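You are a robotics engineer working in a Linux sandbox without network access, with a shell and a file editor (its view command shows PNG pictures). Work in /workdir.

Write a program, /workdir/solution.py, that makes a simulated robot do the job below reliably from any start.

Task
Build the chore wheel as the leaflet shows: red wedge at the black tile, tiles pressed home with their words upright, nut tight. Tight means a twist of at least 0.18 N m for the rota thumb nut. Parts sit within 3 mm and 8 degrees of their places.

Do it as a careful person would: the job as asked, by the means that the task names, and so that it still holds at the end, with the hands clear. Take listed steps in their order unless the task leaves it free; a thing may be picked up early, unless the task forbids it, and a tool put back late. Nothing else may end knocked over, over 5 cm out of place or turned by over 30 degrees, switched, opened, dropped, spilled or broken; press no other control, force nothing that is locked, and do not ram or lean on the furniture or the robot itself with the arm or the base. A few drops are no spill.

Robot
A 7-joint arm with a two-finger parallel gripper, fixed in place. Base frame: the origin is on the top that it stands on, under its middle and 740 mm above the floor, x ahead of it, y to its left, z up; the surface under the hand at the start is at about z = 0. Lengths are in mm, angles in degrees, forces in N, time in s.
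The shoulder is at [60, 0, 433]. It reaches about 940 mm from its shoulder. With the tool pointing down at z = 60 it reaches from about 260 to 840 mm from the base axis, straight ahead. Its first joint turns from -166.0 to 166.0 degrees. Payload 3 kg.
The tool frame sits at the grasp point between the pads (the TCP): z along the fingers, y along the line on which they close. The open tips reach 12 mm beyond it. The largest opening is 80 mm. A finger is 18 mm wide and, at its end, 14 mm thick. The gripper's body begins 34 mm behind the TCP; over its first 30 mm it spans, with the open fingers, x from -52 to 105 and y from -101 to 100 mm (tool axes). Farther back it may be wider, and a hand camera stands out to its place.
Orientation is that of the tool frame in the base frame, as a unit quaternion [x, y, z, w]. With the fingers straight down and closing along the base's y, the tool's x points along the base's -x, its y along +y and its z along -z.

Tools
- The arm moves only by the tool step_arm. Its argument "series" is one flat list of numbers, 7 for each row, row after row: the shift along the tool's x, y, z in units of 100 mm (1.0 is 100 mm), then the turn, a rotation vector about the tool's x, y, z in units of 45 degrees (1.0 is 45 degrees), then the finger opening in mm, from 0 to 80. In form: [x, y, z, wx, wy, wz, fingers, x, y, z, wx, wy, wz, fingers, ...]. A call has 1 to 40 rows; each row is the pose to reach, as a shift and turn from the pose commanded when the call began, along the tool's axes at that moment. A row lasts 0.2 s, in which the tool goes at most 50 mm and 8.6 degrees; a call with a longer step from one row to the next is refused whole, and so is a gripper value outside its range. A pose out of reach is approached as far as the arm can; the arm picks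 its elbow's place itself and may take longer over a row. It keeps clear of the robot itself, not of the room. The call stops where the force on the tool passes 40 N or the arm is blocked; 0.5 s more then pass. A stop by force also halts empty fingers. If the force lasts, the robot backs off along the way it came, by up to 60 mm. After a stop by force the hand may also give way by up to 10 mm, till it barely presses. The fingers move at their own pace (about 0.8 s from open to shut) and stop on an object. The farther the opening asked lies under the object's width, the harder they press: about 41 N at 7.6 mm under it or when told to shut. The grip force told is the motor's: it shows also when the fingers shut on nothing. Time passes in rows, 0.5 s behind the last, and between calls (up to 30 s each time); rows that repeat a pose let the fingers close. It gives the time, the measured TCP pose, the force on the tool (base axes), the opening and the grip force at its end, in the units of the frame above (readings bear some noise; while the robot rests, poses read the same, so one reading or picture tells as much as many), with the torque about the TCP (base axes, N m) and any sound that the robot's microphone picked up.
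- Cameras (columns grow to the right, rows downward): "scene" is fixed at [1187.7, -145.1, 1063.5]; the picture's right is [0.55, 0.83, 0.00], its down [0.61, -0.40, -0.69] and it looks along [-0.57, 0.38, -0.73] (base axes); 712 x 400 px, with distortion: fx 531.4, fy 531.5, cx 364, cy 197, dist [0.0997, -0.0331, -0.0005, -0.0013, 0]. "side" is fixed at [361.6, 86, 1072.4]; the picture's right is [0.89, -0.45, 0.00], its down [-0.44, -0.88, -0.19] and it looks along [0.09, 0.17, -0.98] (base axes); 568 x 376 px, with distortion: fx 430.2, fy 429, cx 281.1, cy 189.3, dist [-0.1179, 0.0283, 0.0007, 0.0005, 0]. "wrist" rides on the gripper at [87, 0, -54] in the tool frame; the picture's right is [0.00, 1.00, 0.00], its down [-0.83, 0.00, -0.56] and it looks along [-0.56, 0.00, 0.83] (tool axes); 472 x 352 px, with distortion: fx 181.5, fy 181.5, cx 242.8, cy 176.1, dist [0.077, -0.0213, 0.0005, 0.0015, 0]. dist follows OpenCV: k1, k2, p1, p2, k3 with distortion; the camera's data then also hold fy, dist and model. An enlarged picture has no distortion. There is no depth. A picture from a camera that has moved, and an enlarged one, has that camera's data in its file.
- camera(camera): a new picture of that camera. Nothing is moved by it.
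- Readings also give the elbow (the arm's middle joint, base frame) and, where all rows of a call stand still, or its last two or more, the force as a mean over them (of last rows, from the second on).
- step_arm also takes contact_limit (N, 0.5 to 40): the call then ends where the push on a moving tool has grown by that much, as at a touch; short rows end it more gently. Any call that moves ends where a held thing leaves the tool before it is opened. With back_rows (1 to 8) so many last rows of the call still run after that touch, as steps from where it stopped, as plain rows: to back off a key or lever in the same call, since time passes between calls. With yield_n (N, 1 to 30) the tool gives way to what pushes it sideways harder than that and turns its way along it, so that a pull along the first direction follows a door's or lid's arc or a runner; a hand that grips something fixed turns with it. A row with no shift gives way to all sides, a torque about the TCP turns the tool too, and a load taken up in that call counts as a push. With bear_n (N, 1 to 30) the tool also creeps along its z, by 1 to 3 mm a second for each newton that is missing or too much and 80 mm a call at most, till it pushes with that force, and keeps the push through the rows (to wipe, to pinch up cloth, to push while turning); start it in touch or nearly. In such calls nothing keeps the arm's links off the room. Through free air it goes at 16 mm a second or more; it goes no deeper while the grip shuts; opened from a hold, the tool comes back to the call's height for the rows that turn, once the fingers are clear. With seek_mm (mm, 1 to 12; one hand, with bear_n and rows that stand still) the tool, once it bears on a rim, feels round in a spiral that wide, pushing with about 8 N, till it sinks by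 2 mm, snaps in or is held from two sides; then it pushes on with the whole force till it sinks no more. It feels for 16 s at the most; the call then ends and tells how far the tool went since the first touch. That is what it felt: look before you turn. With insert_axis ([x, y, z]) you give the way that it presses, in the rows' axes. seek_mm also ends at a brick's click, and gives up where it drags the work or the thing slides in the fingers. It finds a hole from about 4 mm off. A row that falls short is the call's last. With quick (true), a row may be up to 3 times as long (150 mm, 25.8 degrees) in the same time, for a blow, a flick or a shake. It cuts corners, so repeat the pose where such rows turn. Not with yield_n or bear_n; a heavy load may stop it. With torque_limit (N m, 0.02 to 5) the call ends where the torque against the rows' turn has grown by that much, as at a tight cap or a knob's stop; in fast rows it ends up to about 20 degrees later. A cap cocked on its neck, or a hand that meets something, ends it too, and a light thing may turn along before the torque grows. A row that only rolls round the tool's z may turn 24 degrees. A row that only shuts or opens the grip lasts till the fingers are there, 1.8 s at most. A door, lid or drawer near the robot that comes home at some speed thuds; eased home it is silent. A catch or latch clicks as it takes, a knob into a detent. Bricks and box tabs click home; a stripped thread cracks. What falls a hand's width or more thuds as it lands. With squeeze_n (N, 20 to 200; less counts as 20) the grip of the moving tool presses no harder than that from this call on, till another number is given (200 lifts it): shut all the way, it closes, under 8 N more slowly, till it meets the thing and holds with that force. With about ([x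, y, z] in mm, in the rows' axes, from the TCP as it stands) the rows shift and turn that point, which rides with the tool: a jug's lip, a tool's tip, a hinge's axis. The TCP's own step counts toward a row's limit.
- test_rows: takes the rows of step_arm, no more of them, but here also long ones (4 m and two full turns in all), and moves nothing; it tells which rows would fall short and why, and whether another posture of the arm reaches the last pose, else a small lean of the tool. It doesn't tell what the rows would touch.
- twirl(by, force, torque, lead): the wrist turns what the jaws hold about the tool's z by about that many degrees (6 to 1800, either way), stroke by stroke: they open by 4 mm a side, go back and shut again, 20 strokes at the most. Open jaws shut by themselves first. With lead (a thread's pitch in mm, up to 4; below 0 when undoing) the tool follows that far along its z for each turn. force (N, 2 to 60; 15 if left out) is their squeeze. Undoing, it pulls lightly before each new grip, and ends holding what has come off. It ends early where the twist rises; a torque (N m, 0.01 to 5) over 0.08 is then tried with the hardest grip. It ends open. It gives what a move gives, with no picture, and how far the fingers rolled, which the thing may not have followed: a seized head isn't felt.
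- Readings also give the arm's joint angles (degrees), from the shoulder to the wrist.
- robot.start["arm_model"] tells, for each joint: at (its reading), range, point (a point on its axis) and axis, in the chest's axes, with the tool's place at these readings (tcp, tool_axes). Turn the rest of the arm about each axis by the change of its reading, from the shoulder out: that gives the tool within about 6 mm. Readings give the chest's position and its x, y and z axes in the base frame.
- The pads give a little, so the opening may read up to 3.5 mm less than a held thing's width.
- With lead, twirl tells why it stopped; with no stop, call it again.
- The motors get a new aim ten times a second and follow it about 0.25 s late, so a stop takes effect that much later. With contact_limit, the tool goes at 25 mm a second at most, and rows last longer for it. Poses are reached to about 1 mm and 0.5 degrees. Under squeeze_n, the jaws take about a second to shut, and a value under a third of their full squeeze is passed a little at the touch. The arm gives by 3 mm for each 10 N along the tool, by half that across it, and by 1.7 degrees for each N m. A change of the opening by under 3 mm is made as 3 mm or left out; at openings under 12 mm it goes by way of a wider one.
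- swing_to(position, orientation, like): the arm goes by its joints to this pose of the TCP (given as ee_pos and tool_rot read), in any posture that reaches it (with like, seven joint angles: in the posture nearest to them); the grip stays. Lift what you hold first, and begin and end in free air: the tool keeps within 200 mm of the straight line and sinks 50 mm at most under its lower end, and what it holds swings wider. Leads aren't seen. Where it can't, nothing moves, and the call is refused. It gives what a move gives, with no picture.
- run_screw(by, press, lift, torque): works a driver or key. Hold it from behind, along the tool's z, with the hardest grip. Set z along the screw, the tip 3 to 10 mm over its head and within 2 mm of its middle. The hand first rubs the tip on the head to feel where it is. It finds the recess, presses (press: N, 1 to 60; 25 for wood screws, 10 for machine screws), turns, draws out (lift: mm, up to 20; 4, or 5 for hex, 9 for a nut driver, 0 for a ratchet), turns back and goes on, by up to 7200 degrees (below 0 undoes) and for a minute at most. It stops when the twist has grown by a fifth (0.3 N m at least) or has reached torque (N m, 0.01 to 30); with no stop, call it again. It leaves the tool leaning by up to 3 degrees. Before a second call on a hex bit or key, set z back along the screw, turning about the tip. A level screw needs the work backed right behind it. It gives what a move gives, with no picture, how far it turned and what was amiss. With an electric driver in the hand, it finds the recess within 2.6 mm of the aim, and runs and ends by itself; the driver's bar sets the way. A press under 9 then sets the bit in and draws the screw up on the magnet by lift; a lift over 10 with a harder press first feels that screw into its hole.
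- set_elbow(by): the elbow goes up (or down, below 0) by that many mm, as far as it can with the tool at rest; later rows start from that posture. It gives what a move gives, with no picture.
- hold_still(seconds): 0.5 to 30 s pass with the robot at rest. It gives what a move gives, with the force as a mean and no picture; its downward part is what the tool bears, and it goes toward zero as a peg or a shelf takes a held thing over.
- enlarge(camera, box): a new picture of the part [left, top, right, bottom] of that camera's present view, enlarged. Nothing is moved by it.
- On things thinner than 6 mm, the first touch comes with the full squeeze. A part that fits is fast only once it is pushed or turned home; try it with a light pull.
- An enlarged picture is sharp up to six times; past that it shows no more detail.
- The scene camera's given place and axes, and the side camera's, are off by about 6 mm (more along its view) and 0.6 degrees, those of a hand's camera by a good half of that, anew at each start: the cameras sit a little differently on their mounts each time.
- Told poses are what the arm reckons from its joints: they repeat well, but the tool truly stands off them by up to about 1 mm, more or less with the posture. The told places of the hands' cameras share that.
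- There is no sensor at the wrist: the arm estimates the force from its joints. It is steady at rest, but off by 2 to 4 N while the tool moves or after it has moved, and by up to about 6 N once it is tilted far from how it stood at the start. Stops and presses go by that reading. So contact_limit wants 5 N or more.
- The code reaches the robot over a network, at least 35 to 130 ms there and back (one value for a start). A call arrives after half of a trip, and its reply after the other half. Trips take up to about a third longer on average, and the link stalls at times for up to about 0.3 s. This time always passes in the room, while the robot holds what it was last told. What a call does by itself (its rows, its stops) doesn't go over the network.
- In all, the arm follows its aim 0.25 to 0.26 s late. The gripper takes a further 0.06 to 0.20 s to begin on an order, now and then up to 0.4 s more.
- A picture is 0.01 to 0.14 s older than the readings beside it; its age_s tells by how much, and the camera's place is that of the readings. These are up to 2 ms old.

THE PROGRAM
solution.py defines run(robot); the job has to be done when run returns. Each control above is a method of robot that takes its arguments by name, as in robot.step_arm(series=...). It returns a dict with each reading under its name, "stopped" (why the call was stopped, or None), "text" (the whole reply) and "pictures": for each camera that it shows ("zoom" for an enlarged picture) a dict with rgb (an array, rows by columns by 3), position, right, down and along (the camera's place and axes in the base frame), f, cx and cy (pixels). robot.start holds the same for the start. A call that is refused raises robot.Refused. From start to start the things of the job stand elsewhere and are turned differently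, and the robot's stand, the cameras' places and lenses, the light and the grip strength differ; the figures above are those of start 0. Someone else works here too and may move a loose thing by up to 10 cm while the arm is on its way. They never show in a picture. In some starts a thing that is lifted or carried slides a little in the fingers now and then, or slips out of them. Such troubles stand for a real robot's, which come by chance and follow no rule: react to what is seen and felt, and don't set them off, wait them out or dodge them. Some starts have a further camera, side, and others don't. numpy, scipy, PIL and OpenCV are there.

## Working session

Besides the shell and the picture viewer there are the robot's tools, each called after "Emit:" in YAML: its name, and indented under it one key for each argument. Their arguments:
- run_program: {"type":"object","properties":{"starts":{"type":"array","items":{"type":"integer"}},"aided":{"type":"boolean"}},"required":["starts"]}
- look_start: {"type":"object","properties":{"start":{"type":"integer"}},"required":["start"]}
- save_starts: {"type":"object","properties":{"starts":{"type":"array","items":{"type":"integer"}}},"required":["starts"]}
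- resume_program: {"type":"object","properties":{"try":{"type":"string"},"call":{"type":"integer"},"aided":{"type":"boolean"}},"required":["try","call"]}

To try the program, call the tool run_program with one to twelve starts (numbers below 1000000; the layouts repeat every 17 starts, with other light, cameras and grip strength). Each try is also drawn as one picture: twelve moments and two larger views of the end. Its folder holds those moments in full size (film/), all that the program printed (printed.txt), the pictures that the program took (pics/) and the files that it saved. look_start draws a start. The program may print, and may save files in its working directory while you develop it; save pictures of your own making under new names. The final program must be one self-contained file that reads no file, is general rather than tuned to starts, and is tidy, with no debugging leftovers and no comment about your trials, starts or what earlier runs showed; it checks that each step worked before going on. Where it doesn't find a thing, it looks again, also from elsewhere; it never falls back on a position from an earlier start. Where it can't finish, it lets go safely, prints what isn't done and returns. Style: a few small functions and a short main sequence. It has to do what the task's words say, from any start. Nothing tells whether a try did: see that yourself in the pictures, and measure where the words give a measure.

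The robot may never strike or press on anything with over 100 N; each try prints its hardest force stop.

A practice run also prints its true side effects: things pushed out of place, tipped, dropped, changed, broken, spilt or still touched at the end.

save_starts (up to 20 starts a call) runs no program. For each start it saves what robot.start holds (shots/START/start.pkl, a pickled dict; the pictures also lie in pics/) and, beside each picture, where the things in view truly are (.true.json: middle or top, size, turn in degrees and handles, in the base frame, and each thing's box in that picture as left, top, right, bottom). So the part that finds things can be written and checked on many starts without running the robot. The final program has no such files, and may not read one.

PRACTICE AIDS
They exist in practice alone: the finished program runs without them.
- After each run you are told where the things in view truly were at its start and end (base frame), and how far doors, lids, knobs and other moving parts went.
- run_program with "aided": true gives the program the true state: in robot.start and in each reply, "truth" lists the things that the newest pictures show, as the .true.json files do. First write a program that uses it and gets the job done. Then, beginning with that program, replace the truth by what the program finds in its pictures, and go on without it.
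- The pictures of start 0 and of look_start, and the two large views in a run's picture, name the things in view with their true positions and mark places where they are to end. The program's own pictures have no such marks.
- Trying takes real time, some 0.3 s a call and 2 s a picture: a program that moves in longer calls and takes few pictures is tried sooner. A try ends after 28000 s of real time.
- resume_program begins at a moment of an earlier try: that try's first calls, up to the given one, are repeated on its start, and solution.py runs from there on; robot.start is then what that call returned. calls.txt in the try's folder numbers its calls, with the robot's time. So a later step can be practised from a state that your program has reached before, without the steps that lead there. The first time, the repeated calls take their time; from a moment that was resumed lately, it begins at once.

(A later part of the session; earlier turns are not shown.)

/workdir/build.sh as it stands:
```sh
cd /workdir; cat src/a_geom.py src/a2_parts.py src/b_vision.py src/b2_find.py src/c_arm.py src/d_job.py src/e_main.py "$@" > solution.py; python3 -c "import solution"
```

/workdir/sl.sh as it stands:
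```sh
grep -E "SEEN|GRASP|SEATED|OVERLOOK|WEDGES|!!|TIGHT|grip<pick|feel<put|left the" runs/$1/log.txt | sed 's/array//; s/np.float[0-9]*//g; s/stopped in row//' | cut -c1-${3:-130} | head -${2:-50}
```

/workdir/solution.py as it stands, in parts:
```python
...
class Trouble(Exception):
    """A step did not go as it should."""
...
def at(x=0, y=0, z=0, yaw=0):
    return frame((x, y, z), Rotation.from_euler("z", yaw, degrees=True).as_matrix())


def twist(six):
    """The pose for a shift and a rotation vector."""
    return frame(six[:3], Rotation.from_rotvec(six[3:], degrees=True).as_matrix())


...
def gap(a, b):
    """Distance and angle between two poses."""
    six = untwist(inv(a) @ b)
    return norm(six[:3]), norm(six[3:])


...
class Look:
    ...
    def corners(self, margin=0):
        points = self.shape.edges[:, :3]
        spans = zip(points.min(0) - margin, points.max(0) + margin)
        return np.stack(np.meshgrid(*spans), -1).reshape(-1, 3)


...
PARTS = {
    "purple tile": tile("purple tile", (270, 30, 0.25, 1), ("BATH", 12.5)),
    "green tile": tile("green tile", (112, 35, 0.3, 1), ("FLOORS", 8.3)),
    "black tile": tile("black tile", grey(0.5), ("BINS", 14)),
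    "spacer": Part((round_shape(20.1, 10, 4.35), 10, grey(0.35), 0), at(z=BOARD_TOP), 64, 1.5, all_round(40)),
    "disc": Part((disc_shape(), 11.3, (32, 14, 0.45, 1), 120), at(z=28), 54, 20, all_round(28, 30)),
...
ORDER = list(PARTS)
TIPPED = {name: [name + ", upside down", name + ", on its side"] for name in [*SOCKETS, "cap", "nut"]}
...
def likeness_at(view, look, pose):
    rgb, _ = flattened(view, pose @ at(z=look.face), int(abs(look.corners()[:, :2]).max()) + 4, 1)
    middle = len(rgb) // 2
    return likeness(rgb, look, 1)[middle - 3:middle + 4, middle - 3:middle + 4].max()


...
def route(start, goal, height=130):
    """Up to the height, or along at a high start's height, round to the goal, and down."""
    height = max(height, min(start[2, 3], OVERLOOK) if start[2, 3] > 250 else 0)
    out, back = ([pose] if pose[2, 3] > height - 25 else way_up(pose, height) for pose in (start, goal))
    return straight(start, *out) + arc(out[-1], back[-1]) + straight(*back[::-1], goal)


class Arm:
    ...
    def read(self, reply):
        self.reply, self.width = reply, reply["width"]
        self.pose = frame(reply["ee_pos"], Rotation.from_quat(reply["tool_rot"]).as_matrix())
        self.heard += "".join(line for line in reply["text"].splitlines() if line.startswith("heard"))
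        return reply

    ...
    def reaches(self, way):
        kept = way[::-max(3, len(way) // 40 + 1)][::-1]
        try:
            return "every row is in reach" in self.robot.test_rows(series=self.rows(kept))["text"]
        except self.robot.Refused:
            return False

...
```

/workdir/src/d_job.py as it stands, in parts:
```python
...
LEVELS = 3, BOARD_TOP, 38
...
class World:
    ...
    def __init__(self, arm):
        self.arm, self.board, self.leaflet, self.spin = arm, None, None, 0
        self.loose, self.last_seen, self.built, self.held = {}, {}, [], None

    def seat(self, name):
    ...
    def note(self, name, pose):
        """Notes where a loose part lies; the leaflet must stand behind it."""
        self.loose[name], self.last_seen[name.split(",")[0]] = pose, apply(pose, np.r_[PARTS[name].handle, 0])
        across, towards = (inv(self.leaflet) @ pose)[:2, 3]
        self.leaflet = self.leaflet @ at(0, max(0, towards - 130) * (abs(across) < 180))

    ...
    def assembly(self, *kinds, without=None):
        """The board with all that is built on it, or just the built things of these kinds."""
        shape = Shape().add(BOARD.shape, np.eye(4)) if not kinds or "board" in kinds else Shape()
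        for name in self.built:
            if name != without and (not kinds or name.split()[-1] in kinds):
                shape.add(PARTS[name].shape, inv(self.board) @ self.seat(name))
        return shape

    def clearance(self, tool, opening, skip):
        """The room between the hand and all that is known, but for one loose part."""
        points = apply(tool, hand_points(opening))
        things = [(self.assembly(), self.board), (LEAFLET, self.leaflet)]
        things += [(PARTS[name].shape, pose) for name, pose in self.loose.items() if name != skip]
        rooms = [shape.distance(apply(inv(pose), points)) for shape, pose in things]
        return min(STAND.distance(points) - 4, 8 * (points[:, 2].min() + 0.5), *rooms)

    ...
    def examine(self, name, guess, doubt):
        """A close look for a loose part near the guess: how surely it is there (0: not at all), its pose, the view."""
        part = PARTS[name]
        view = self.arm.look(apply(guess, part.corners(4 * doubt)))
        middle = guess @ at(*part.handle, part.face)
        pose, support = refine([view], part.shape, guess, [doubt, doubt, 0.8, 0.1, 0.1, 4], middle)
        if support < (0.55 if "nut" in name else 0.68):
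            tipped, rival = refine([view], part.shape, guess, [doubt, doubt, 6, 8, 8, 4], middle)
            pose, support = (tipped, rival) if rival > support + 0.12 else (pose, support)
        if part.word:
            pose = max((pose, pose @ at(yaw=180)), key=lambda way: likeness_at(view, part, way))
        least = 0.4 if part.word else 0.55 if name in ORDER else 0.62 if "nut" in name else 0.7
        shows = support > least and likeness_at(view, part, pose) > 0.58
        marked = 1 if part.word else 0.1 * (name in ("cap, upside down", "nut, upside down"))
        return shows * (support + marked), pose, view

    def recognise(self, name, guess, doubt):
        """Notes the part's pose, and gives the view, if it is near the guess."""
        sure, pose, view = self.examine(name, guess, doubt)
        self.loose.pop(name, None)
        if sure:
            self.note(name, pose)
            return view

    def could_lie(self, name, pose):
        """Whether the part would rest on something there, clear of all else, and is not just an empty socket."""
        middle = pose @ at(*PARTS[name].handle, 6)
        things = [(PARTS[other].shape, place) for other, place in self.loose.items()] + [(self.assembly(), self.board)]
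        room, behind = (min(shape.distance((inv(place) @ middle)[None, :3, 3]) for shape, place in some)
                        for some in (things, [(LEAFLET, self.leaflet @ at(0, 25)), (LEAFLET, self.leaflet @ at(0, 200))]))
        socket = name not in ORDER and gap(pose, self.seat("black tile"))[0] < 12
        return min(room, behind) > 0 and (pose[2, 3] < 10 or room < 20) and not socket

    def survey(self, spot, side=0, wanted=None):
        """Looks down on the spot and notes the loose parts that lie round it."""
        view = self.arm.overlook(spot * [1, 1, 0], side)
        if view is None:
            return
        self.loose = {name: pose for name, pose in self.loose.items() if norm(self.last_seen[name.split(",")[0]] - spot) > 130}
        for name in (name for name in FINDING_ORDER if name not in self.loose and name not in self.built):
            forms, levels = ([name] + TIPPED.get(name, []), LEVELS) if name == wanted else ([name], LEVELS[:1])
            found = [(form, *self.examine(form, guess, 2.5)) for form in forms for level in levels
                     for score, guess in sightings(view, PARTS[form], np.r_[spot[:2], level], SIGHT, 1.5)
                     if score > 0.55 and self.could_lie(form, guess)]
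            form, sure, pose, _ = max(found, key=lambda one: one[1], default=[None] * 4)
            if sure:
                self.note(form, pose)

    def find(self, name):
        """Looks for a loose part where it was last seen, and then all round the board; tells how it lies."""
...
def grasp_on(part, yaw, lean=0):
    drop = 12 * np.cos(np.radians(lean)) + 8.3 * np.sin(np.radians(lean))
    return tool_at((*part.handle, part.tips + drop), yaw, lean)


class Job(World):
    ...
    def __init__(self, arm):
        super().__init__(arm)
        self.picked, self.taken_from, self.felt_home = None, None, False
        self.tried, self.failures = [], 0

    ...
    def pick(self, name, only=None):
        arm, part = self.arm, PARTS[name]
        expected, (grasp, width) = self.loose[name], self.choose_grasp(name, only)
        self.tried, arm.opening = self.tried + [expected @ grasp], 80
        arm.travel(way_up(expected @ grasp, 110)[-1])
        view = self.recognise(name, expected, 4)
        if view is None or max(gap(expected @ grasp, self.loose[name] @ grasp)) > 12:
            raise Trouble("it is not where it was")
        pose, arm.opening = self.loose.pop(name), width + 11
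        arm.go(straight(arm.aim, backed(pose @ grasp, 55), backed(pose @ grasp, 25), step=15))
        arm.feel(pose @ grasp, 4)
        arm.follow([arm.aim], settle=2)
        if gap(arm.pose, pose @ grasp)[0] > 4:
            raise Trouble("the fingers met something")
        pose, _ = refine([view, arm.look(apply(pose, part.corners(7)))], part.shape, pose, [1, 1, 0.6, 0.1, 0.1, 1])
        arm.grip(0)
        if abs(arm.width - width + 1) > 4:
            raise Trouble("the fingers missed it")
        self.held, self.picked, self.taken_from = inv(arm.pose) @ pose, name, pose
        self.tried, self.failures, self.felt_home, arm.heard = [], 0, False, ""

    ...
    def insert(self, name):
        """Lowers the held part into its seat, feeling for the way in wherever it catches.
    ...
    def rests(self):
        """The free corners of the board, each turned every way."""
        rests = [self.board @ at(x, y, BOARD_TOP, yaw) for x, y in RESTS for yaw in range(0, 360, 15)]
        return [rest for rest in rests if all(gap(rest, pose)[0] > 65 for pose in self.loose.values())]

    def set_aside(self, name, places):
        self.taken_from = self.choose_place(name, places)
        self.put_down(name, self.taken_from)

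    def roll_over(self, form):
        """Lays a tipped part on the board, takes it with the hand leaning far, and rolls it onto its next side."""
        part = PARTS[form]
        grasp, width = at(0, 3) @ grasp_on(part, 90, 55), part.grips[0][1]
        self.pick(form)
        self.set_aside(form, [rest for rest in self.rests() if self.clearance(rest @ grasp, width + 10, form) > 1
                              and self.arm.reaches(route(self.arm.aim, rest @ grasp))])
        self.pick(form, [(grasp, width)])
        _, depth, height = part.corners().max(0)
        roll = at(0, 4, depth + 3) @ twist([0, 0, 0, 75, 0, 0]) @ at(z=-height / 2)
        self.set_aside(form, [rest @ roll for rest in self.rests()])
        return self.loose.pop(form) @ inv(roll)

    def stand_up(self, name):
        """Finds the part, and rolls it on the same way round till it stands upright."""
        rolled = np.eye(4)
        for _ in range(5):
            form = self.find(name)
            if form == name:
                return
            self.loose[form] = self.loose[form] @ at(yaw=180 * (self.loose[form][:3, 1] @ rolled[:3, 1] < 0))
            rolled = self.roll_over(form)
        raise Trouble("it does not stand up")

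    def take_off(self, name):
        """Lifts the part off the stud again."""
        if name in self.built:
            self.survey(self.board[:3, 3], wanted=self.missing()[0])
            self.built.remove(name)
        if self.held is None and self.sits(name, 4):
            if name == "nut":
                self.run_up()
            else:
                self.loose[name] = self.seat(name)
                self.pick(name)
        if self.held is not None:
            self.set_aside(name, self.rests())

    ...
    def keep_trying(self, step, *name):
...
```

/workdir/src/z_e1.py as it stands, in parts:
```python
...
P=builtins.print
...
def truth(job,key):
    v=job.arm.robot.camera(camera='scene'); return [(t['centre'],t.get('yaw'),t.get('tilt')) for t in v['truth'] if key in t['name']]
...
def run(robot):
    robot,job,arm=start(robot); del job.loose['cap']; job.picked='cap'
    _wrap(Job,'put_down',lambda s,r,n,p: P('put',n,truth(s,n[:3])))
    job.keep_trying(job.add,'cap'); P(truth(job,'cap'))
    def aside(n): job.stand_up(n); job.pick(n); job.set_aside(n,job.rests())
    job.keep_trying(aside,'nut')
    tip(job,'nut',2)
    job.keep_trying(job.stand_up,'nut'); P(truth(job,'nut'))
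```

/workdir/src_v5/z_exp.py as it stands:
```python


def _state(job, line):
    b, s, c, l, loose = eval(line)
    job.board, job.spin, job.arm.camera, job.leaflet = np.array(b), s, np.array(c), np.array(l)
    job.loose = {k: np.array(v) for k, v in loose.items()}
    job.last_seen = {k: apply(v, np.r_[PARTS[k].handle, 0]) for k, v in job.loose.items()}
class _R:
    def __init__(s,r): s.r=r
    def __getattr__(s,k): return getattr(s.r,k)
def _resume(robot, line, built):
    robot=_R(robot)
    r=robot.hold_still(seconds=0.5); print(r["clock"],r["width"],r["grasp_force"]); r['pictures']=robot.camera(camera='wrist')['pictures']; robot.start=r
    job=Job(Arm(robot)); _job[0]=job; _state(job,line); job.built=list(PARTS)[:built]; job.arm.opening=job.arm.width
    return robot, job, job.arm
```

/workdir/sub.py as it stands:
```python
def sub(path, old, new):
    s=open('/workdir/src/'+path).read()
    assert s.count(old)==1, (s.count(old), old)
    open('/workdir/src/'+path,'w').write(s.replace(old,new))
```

```bash
cd /workdir && python3 - <<'E'
import sys; sys.path.insert(0,'/workdir')
from sub import sub
sub('d_job.py','''        self.loose, self.last_seen, self.built, self.held = {}, {}, [], None
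''','''        self.loose, self.last_seen, self.built, self.held, self.touched = {}, {}, [], None, ""
''')
sub('d_job.py','''0.55 if name in ORDER else 0.62 if "nut" in name else 0.7
        shows = support > least and likeness_at(view, part, pose) > 0.58
''','''0.55 if name in ORDER else 0.62 if "nut" in name else 0.7
        shows = support > least and likeness_at(view, part, pose) > 0.58 and (name in ORDER or self.could_lie(name, pose))
''')
sub('d_job.py','''        things = [(PARTS[other].shape, place) for other, place in self.loose.items()] + [(self.assembly(), self.board)]
''','''        things = [(PARTS[other].shape, place) for other, place in self.loose.items() if other != name]
        things.append((self.assembly(), self.board))
''')
sub('d_job.py','''    def survey(self, spot, side=0, wanted=None):''','''    def forms(self, name):
        """The ways in which to look for a part; a nut on its side would look too much like other things."""
        tipped = TIPPED.get(name, []) if self.touched.startswith(name) else []
        return [name] + [form for form in tipped if form != "nut, on its side"]

    def survey(self, spot, side=0, wanted=None):''')
sub('d_job.py','''            forms, levels = ([name] + TIPPED.get(name, []), LEVELS) if name == wanted else ([name], LEVELS[:1])
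            found = [(form, *self.examine(form, guess, 2.5)) for form in forms for level in levels
''','''            levels = LEVELS if name == wanted else LEVELS[:1]
            found = [(form, *self.examine(form, guess, 2.5)) for form in self.forms(name) for level in levels
''')
sub('d_job.py','''        self.picked, self.taken_from, self.felt_home = None, None, False
''','''        self.taken_from, self.felt_home = None, False
''')
sub('d_job.py','''        pose, arm.opening = self.loose.pop(name), width + 11
''','''        pose, arm.opening, self.touched = self.loose.pop(name), width + 11, name
''')
sub('d_job.py','''        self.held, self.picked, self.taken_from = inv(arm.pose) @ pose, name, pose
''','''        self.held, self.taken_from = inv(arm.pose) @ pose, pose
''')
s=open('src/d_job.py').read().replace('self.picked','self.touched')
a=s.index('    def stand_up('); b=s.index('    def take_off(')
s=s[:a]+'''    def stand_up(self, name):
        """Finds the part, and rolls it over till it stands upright."""
        for _ in range(3):
            form = self.find(name)
            if form == name:
                return
            upside_down, on_its_side = TIPPED[name]
            if form == upside_down:
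                self.note(on_its_side, self.roll_over(upside_down))
            self.roll_over(on_its_side)
        raise Trouble("it does not stand up")

'''+s[b:]
open('src/d_job.py','w').write(s)
s=open('src/z_e1.py').read().replace("job.picked='cap'","job.touched='cap'").replace("    job.keep_trying(job.stand_up,'nut'); P(truth(job,'nut'))","    job.keep_trying(job.add,'nut'); P(truth(job,'nut'))")
open('src/z_e1.py','w').write(s)
E
grep -n "touched" src/d_job.py; sh build.sh src/z_log.py src/z_exp.py src/z_e1.py && python3 -c "import ast;ast.parse(open('solution.py').read())"
```

```text
20:        self.loose, self.last_seen, self.built, self.held, self.touched = {}, {}, [], None, ""
167:        tipped = TIPPED.get(name, []) if self.touched.startswith(name) else []
321:        pose, arm.opening, self.touched = self.loose.pop(name), width + 11, name
524:                self.held, self.touched, arm.opening = inv(grasp_on(PARTS["nut"], 0)), "nut", 0
606:        if self.held is not None and (self.failures > 1 or name == "disc" or name != self.touched):
607:            self.put_down(self.touched, self.taken_from)
608:            del self.loose[self.touched]
637:        self.back_out(self.touched)
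639:            self.put_down(self.touched, self.taken_from)
```

Emit:
resume_program:
  try: "041_start70"
  call: 285
  aided: true

```text
start 70: the program crashed; ended at 1073 s after 447 calls; force stops 0; side effects: none; picture: runs/056_start70/film.png
truly, at the start (base frame, mm): rota board middle [383.0, 291.0, 41.0], turned -4.0 degrees; nylon spacer middle [174.0, 244.0, 9.0], turned -177.0 degrees; rota disc middle [100.0, 368.0, 23.0], turned 3.0 degrees; hub cap middle [38.0, 238.0, 17.0], turned -177.0 degrees; red room wedge middle [632.0, 234.0, 17.0], turned 1.0 degrees; yellow room wedge middle [629.0, 395.0, 17.0], turned 1.0 degrees; blue room wedge middle [631.0, 314.0, 17.0], turned 1.0 degrees; rota thumb nut middle [106.0, 241.0, 12.0], turned -177.0 degrees; black bins tile middle [742.0, 230.0, 13.0], turned 91.0 degrees; green floors tile middle [739.0, 402.0, 13.0], turned 91.0 degrees; purple bath tile middle [741.0, 316.0, 13.0], turned 91.0 degrees; grey disc tray middle [102.0, 323.0, 6.0], turned 3.0 degrees; chore wheel leaflet middle [446.0, 587.0, 133.0], turned 2.0 degrees
truly, at the end (base frame, mm): rota board middle [382.0, 291.0, 41.0], turned -4.0 degrees; rota disc middle [381.0, 270.0, 47.0], turned -3.0 degrees; hub cap middle [381.0, 270.0, 58.0], turned 133.0 degrees; red room wedge middle [384.0, 310.0, 46.0], turned -3.0 degrees; yellow room wedge middle [415.0, 249.0, 46.0], turned -124.0 degrees; blue room wedge middle [346.0, 252.0, 46.0], turned 117.0 degrees; rota thumb nut middle [493.0, 327.0, 33.0], turned 42.0 degrees; black bins tile middle [387.0, 367.0, 27.0], turned -4.0 degrees; green floors tile middle [470.0, 195.0, 27.0], turned -4.0 degrees; purple bath tile middle [283.0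, 207.0, 27.0], turned -4.0 degrees; grey piece tray middle [671.0, 315.0, 6.0], turned 1.0 degrees
432.4 41.5 31.0
hover [-0.06 -1.   24.9   0.27  0.06] aim [-0.06 -1.   24.9 ] [1.7, 2.9, -0.2] None
[([381.0, 270.0, 58.0], 133.0, 0)]
nut - it slipped out of the fingers
put nut [([484.0, 319.0, 26.0], 102.0, 0)]
put nut, 0 [([484.0, 320.0, 26.0], 102.0, 0)]
put nut, 0 [([488.0, 319.0, 33.0], 71.0, 90)]
put nut, 1 [([493.0, 327.0, 33.0], 42.0, 90)]
tip it is not where it was
nut - it is not where it was
nut - it is not where it was
nut - it is not where it was
nut - it is not where it was
nut - it was not found
nut - it is not where it was
nut - it was not found
Traceback (most recent call last):
  File "solution.py", line 1478, in run
    job.keep_trying(job.add,'nut'); P(truth(job,'nut'))
    ~~~~~~~~~~~~~~~^^^^^^^^^^^^^^^
  File "solution.py", line 1340, in keep_trying
    raise Trouble("gave up")
<run_path>.Trouble: gave up
```

```bash
cd /workdir && grep -E "SEEN|GRASP|!!|feel<put" runs/056_start70/log.txt | awk '/GRASP nut, 0/{f=1} f' | awk '!/NOT SEEN/ || n++<2' | cut -c1-130 | head -40
```

```text
GRASP nut, 0 yaw 120 lean 0 29.2 [531.1   36.98  32.83  41.48] t 531.4
SEEN nut, 0 [482.9 318.6  19.7] -79 0 sure 0.74 like 1.00
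    feel<put_down [482.9 319.4  33.4] F [2.0, 1.1, -0.5] w 29.5 j [-6, 20, 13, -19] t 553.5 stopped in row 15: touch
    feel<put_down [482.9 319.3  33.4] F [2.4, 0.9, -0.9] w 29.5 j [-6, 20, 13, -19] t 554.7 stopped in row 3: touch
GRASP nut, 0 yaw 90 lean 55 29.2 [533.81  36.84  34.52  11.48] t 563.8
SEEN nut, 0 [484.3 320.8  20.5] -79 0 sure 0.68 like 1.00
    feel<put_down [482.7 319.9  40.3] F [-0.3, 2.9, -0.8] w 29.2 j [-24, 29, 0, 47] t 588.4 stopped in row 15: touch
    feel<put_down [482.6 319.9  40.3] F [0.3, 2.3, -0.8] w 29.2 j [-24, 29, 0, 47] t 589.7 stopped in row 4: touch
SEEN nut, 1 [487.3 319.8  20.2] -109 0 sure 0.81 like 1.00
GRASP nut, 1 yaw 180 lean 0 16.000000000000007 [533.65  36.81  34.85  71.33] t 598.8
SEEN nut, 1 [488.3 319.   19.7] -108 0 sure 0.74 like 1.00
    feel<put_down [484.5 320.   34.9] F [0.4, 2.6, -0.1] w 16.2 j [-1, 2, 13, -7] t 622.1 stopped in row 14: touch
    feel<put_down [484.2 320.   34.9] F [0.6, 2.2, -0.8] w 16.2 j [-1, 2, 12, -7] t 623.4 stopped in row 4: touch
GRASP nut, 1 yaw 90 lean 55 29.2 [531.34  36.66  35.12 -48.52] t 632.6
NOT SEEN nut, 1 [485.4 318.6  18.3] -137 0 sure 0.00 like 1.00
NOT SEEN nut [489.6 339.1  18.1] 0 0 sure 0.00 like 1.00
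SEEN nut [374.5 370.8  38.3] 0 0 sure 0.56 like 1.00
GRASP nut yaw 60 lean 0 30 [486.21  49.7   54.26  59.6 ] t 691.3
!! nut - it is not where it was
SEEN nut [400.8 368.6  38.2] 1 0 sure 0.55 like 1.00
GRASP nut yaw 45 lean 0 30 [502.01  47.25  54.24  46.1 ] t 719.2
!! nut - it is not where it was
SEEN nut [372.6 369.4  38.3] 1 0 sure 0.55 like 1.00
GRASP nut yaw 90 lean 0 30 [483.95  49.76  54.26  90.85] t 752.0
!! nut - it is not where it was
SEEN nut [400.7 368.   38.3] 0 0 sure 0.55 like 1.00
GRASP nut yaw 75 lean 0 30 [501.53  47.2   54.31  74.94] t 792.4
!! nut - it is not where it was
!! nut - it was not found
SEEN nut [372.1 368.9  38.1] 1 0 sure 0.56 like 1.00
GRASP nut yaw 120 lean 0 30 [483.23  49.76  54.09 120.77] t 945.2
!! nut - it is not where it was
!! nut - it was not found
```

```bash
cd /workdir && python3 - <<'E'
import sys; sys.path.insert(0,'/workdir')
from sub import sub
sub('d_job.py','''        self.loose, self.last_seen, self.built, self.held, self.touched = {}, {}, [], None, ""
''','''        self.loose, self.last_seen, self.built, self.held = {}, {}, [], None
        self.touched, self.found_empty = "", []
''')
sub('d_job.py','''        if sure:
            self.note(name, pose)
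            return view
''','''        if not sure:
            return self.found_empty.append(guess)
        self.note(name, pose)
        return view
''')
sub('d_job.py','''default=[None] * 4)
            if sure:
''','''default=[0] * 4)
            if sure > 0.63 or sure and all(gap(pose, empty)[0] > 15 for empty in self.found_empty):
''')
sub('d_job.py','''        return min(room, behind) > 0 and (pose[2, 3] < 10 or room < 20) and not socket
''','''        rests = pose[2, 3] < 10 or room < 20 and (pose[2, 3] < 30 or gap(middle, self.board)[0] < 90)
        return min(room, behind) > 0 and rests and not socket
''')
s=open('src/d_job.py').read()
a=s.index('    def roll_over('); b=s.index('    def stand_up(')
s=s[:a]+'''    def roll_over(self, form):
        """Takes a tipped part with the hand leaning far, from a corner of the board, and rolls it onto its next side."""
        part = PARTS[form]
        grasp, width = at(0, 3) @ grasp_on(part, 90, 55), part.grips[0][1]

        def handy(place):
            return self.clearance(place @ grasp, width + 10, form) > 1 and self.arm.reaches(route(self.arm.aim, place @ grasp))

        if self.loose[form][2, 3] < 10 or not handy(self.loose[form]):
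            self.pick(form)
            self.set_aside(form, filter(handy, self.rests()))
        self.pick(form, [(grasp, width)])
        _, depth, height = part.corners().max(0)
        roll = at(0, 4, depth + 3) @ twist([0, 0, 0, 75, 0, 0]) @ at(z=-height / 2)
        self.set_aside(form, [rest @ roll for rest in self.rests() if handy(rest)])
        return self.loose.pop(form) @ inv(roll)

'''+s[b:]
open('src/d_job.py','w').write(s)
E
sh build.sh src/z_log.py src/z_exp.py src/z_e1.py && python3 -c "import ast;ast.parse(open('solution.py').read())"
```

```text
(no output)
```

Emit:
resume_program:
  try: "041_start70"
  call: 285
  aided: true

```text
start 70: the program ran to its end; ended at 893 s after 258 calls; force stops 0; side effects: none; picture: runs/057_start70/film.png
truly, at the start (base frame, mm): rota board middle [383.0, 291.0, 41.0], turned -4.0 degrees; nylon spacer middle [174.0, 244.0, 9.0], turned -177.0 degrees; rota disc middle [100.0, 368.0, 23.0], turned 3.0 degrees; hub cap middle [38.0, 238.0, 17.0], turned -177.0 degrees; red room wedge middle [632.0, 234.0, 17.0], turned 1.0 degrees; yellow room wedge middle [629.0, 395.0, 17.0], turned 1.0 degrees; blue room wedge middle [631.0, 314.0, 17.0], turned 1.0 degrees; rota thumb nut middle [106.0, 241.0, 12.0], turned -177.0 degrees; black bins tile middle [742.0, 230.0, 13.0], turned 91.0 degrees; green floors tile middle [739.0, 402.0, 13.0], turned 91.0 degrees; purple bath tile middle [741.0, 316.0, 13.0], turned 91.0 degrees; grey disc tray middle [102.0, 323.0, 6.0], turned 3.0 degrees; chore wheel leaflet middle [446.0, 587.0, 133.0], turned 2.0 degrees
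truly, at the end (base frame, mm): rota board middle [382.0, 291.0, 41.0], turned -4.0 degrees; rota disc middle [381.0, 271.0, 47.0], turned -3.0 degrees; hub cap middle [382.0, 270.0, 58.0], turned 132.0 degrees; red room wedge middle [384.0, 310.0, 46.0], turned -3.0 degrees; yellow room wedge middle [415.0, 249.0, 46.0], turned -123.0 degrees; blue room wedge middle [346.0, 252.0, 46.0], turned 117.0 degrees; rota thumb nut middle [381.0, 271.0, 79.0], turned -18.0 degrees; black bins tile middle [387.0, 367.0, 27.0], turned -4.0 degrees; green floors tile middle [471.0, 195.0, 27.0], turned -4.0 degrees; purple bath tile middle [283.0, 207.0, 27.0], turned -4.0 degrees; chore wheel leaflet middle [446.0, 587.0, 133.0], turned 2.0 degrees; grey disc tray middle [102.0, 323.0, 6.0], turned 3.0 degrees; grey piece tray middle [671.0, 315.0, 6.0], turned 1.0 degrees; blue network plug middle [718.0, 496.0, 7.0], turned -157.0 degrees
432.4 41.5 31.0
hover [-0.02 -1.03 24.89  0.27  0.07] aim [-0.02 -1.03 24.89] [1.7, 2.9, -0.2] None
[([382.0, 271.0, 59.0], 132.0, 1)]
put nut [([484.0, 320.0, 26.0], 102.0, 0)]
put nut, 0 [([487.0, 322.0, 33.0], 72.0, 90)]
put nut, 1 [([488.0, 319.0, 26.0], 56.0, 180)]
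put nut, upside down [([485.0, 320.0, 26.0], 108.0, 180)]
put nut, upside down [([485.0, 322.0, 33.0], 69.0, 90)]
put nut, on its side [([485.0, 320.0, 26.0], -3.0, 0)]
[([381.0, 271.0, 79.0], -18.0, 0)]
```

```bash
cd /workdir && rm -rf src_v6 && cp -r src src_v6 && sh build.sh src/z_log.py && python3 -c "import ast;ast.parse(open('solution.py').read())" && tail -5 solution.py | cut -c1-100; sh sl.sh 048_start87 90 | grep -B3 -A8 '!!' | head -70
```

```text
_wrap(World,'calibrate',lambda s,r: _log('CALIB',s.board[:3,3],yaw_of(s.board),s.arm.camera[:3,3]))
_wrap(World,'sits',lambda s,r,name,*a: (_log('SEATED' if r else 'NOT SEATED',name,'spin',round(s.spi
_wrap(World,'wedges_sit',lambda s,r: _log('WEDGES',r,s.missing()))
_wrap(Job,'tighten',lambda s,r,n: _log('TIGHT',s.board[:3,3],round(yaw_of(s.board),1),'spin',round(s
_wrap(Arm,'overlook',lambda s,r,spot,*a: _log('OVERLOOK',spot,r is not None,'t',s.reply['clock']))
SEEN yellow wedge (([629.53, 392.67,   5.11]), (0.8), (0.1), (1.0))
    grip<pick [629.1 392.9  29.2] F [0.7, -1.1, 0.5] w 12.8 j [3, -5, 34, -53] t 327.4 
NOT SEATED yellow wedge spin -2.0 t 403.9
!! yellow wedge - it does not sit in its place
OVERLOOK [385.34 269.61   0.  ] True t 414.9
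SEATED yellow wedge spin -23.6 t 425.1
GRASP red wedge yaw 90 lean 0 13 [618.14  21.97  27.96  90.97] t 425.1
SEEN red wedge (([632.88, 230.46,   4.25]), (0.8), (0.0), (1.0))
    grip<pick [633.5 230.9  28.8] F [0.9, -0.5, 0.3] w 12.8 j [-10, 19, 25, -82] t 436.6 
    go<travel [230.05  40.67  67.23   0.15  -0.1   26.53] F [2.2, -0.7, -0.6] w 0.0 j [-12, 16, 30, -78] t 438.0  5: the held thin
!! red wedge - it slipped out of the fingers
OVERLOOK [385.28 269.23   0.  ] True t 449.6
OVERLOOK [624.94 234.12   0.  ] True t 456.8
SEEN red wedge (([632.22, 219.77,   4.83]), (2.6), (0.0), (1.0))
GRASP red wedge yaw 90 lean 0 13 [612.98  21.01  28.83  92.57] t 456.8
SEEN red wedge (([632.27, 219.26,   4.78]), (2.6), (0.0), (1.0))
    grip<pick [632.5 219.5  28.9] F [-0.4, -0.9, 0.3] w 12.8 j [6, -12, 23, -63] t 472.3 
SEATED red wedge spin -19.9 t 509.1
WEDGES True ['cap', 'nut']
--
GRASP nut yaw 75 lean 33 30 [250.56  79.26  32.37  75.13] t 595.8
SEEN nut (([105.57, 240.44,  12.65]), (-0.7), (15.8), (1.0))
    grip<pick [106.3 245.5  30.3] F [0.3, -0.9, 1.2] w 0.0 j [5, -3, 48, 6] t 608.2 
!! nut - the fingers missed it
OVERLOOK [383.33 268.38   0.  ] True t 621.1
SEATED blue wedge spin -1.2 t 632.3
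SEATED red wedge spin -1.3 t 632.3
WEDGES True ['nut']
OVERLOOK [105.57 240.44   0.  ] True t 640.2
SEEN nut (([ 55.16, 231.37,   3.4 ]), (0.8), (0.0), (1.0))
GRASP nut yaw 90 lean 40 30 [231.42  91.2   21.92  90.79] t 640.2
SEEN nut (([ 54.57, 230.82,   4.97]), (0.8), (0.0), (1.0))
--
SEATED nut spin -1.0 t 906.4
TIGHT [382.7  268.23   0.52] -3.2 spin -1.0
WEDGES True []
!! The chore wheel is built and its nut is tight.
```

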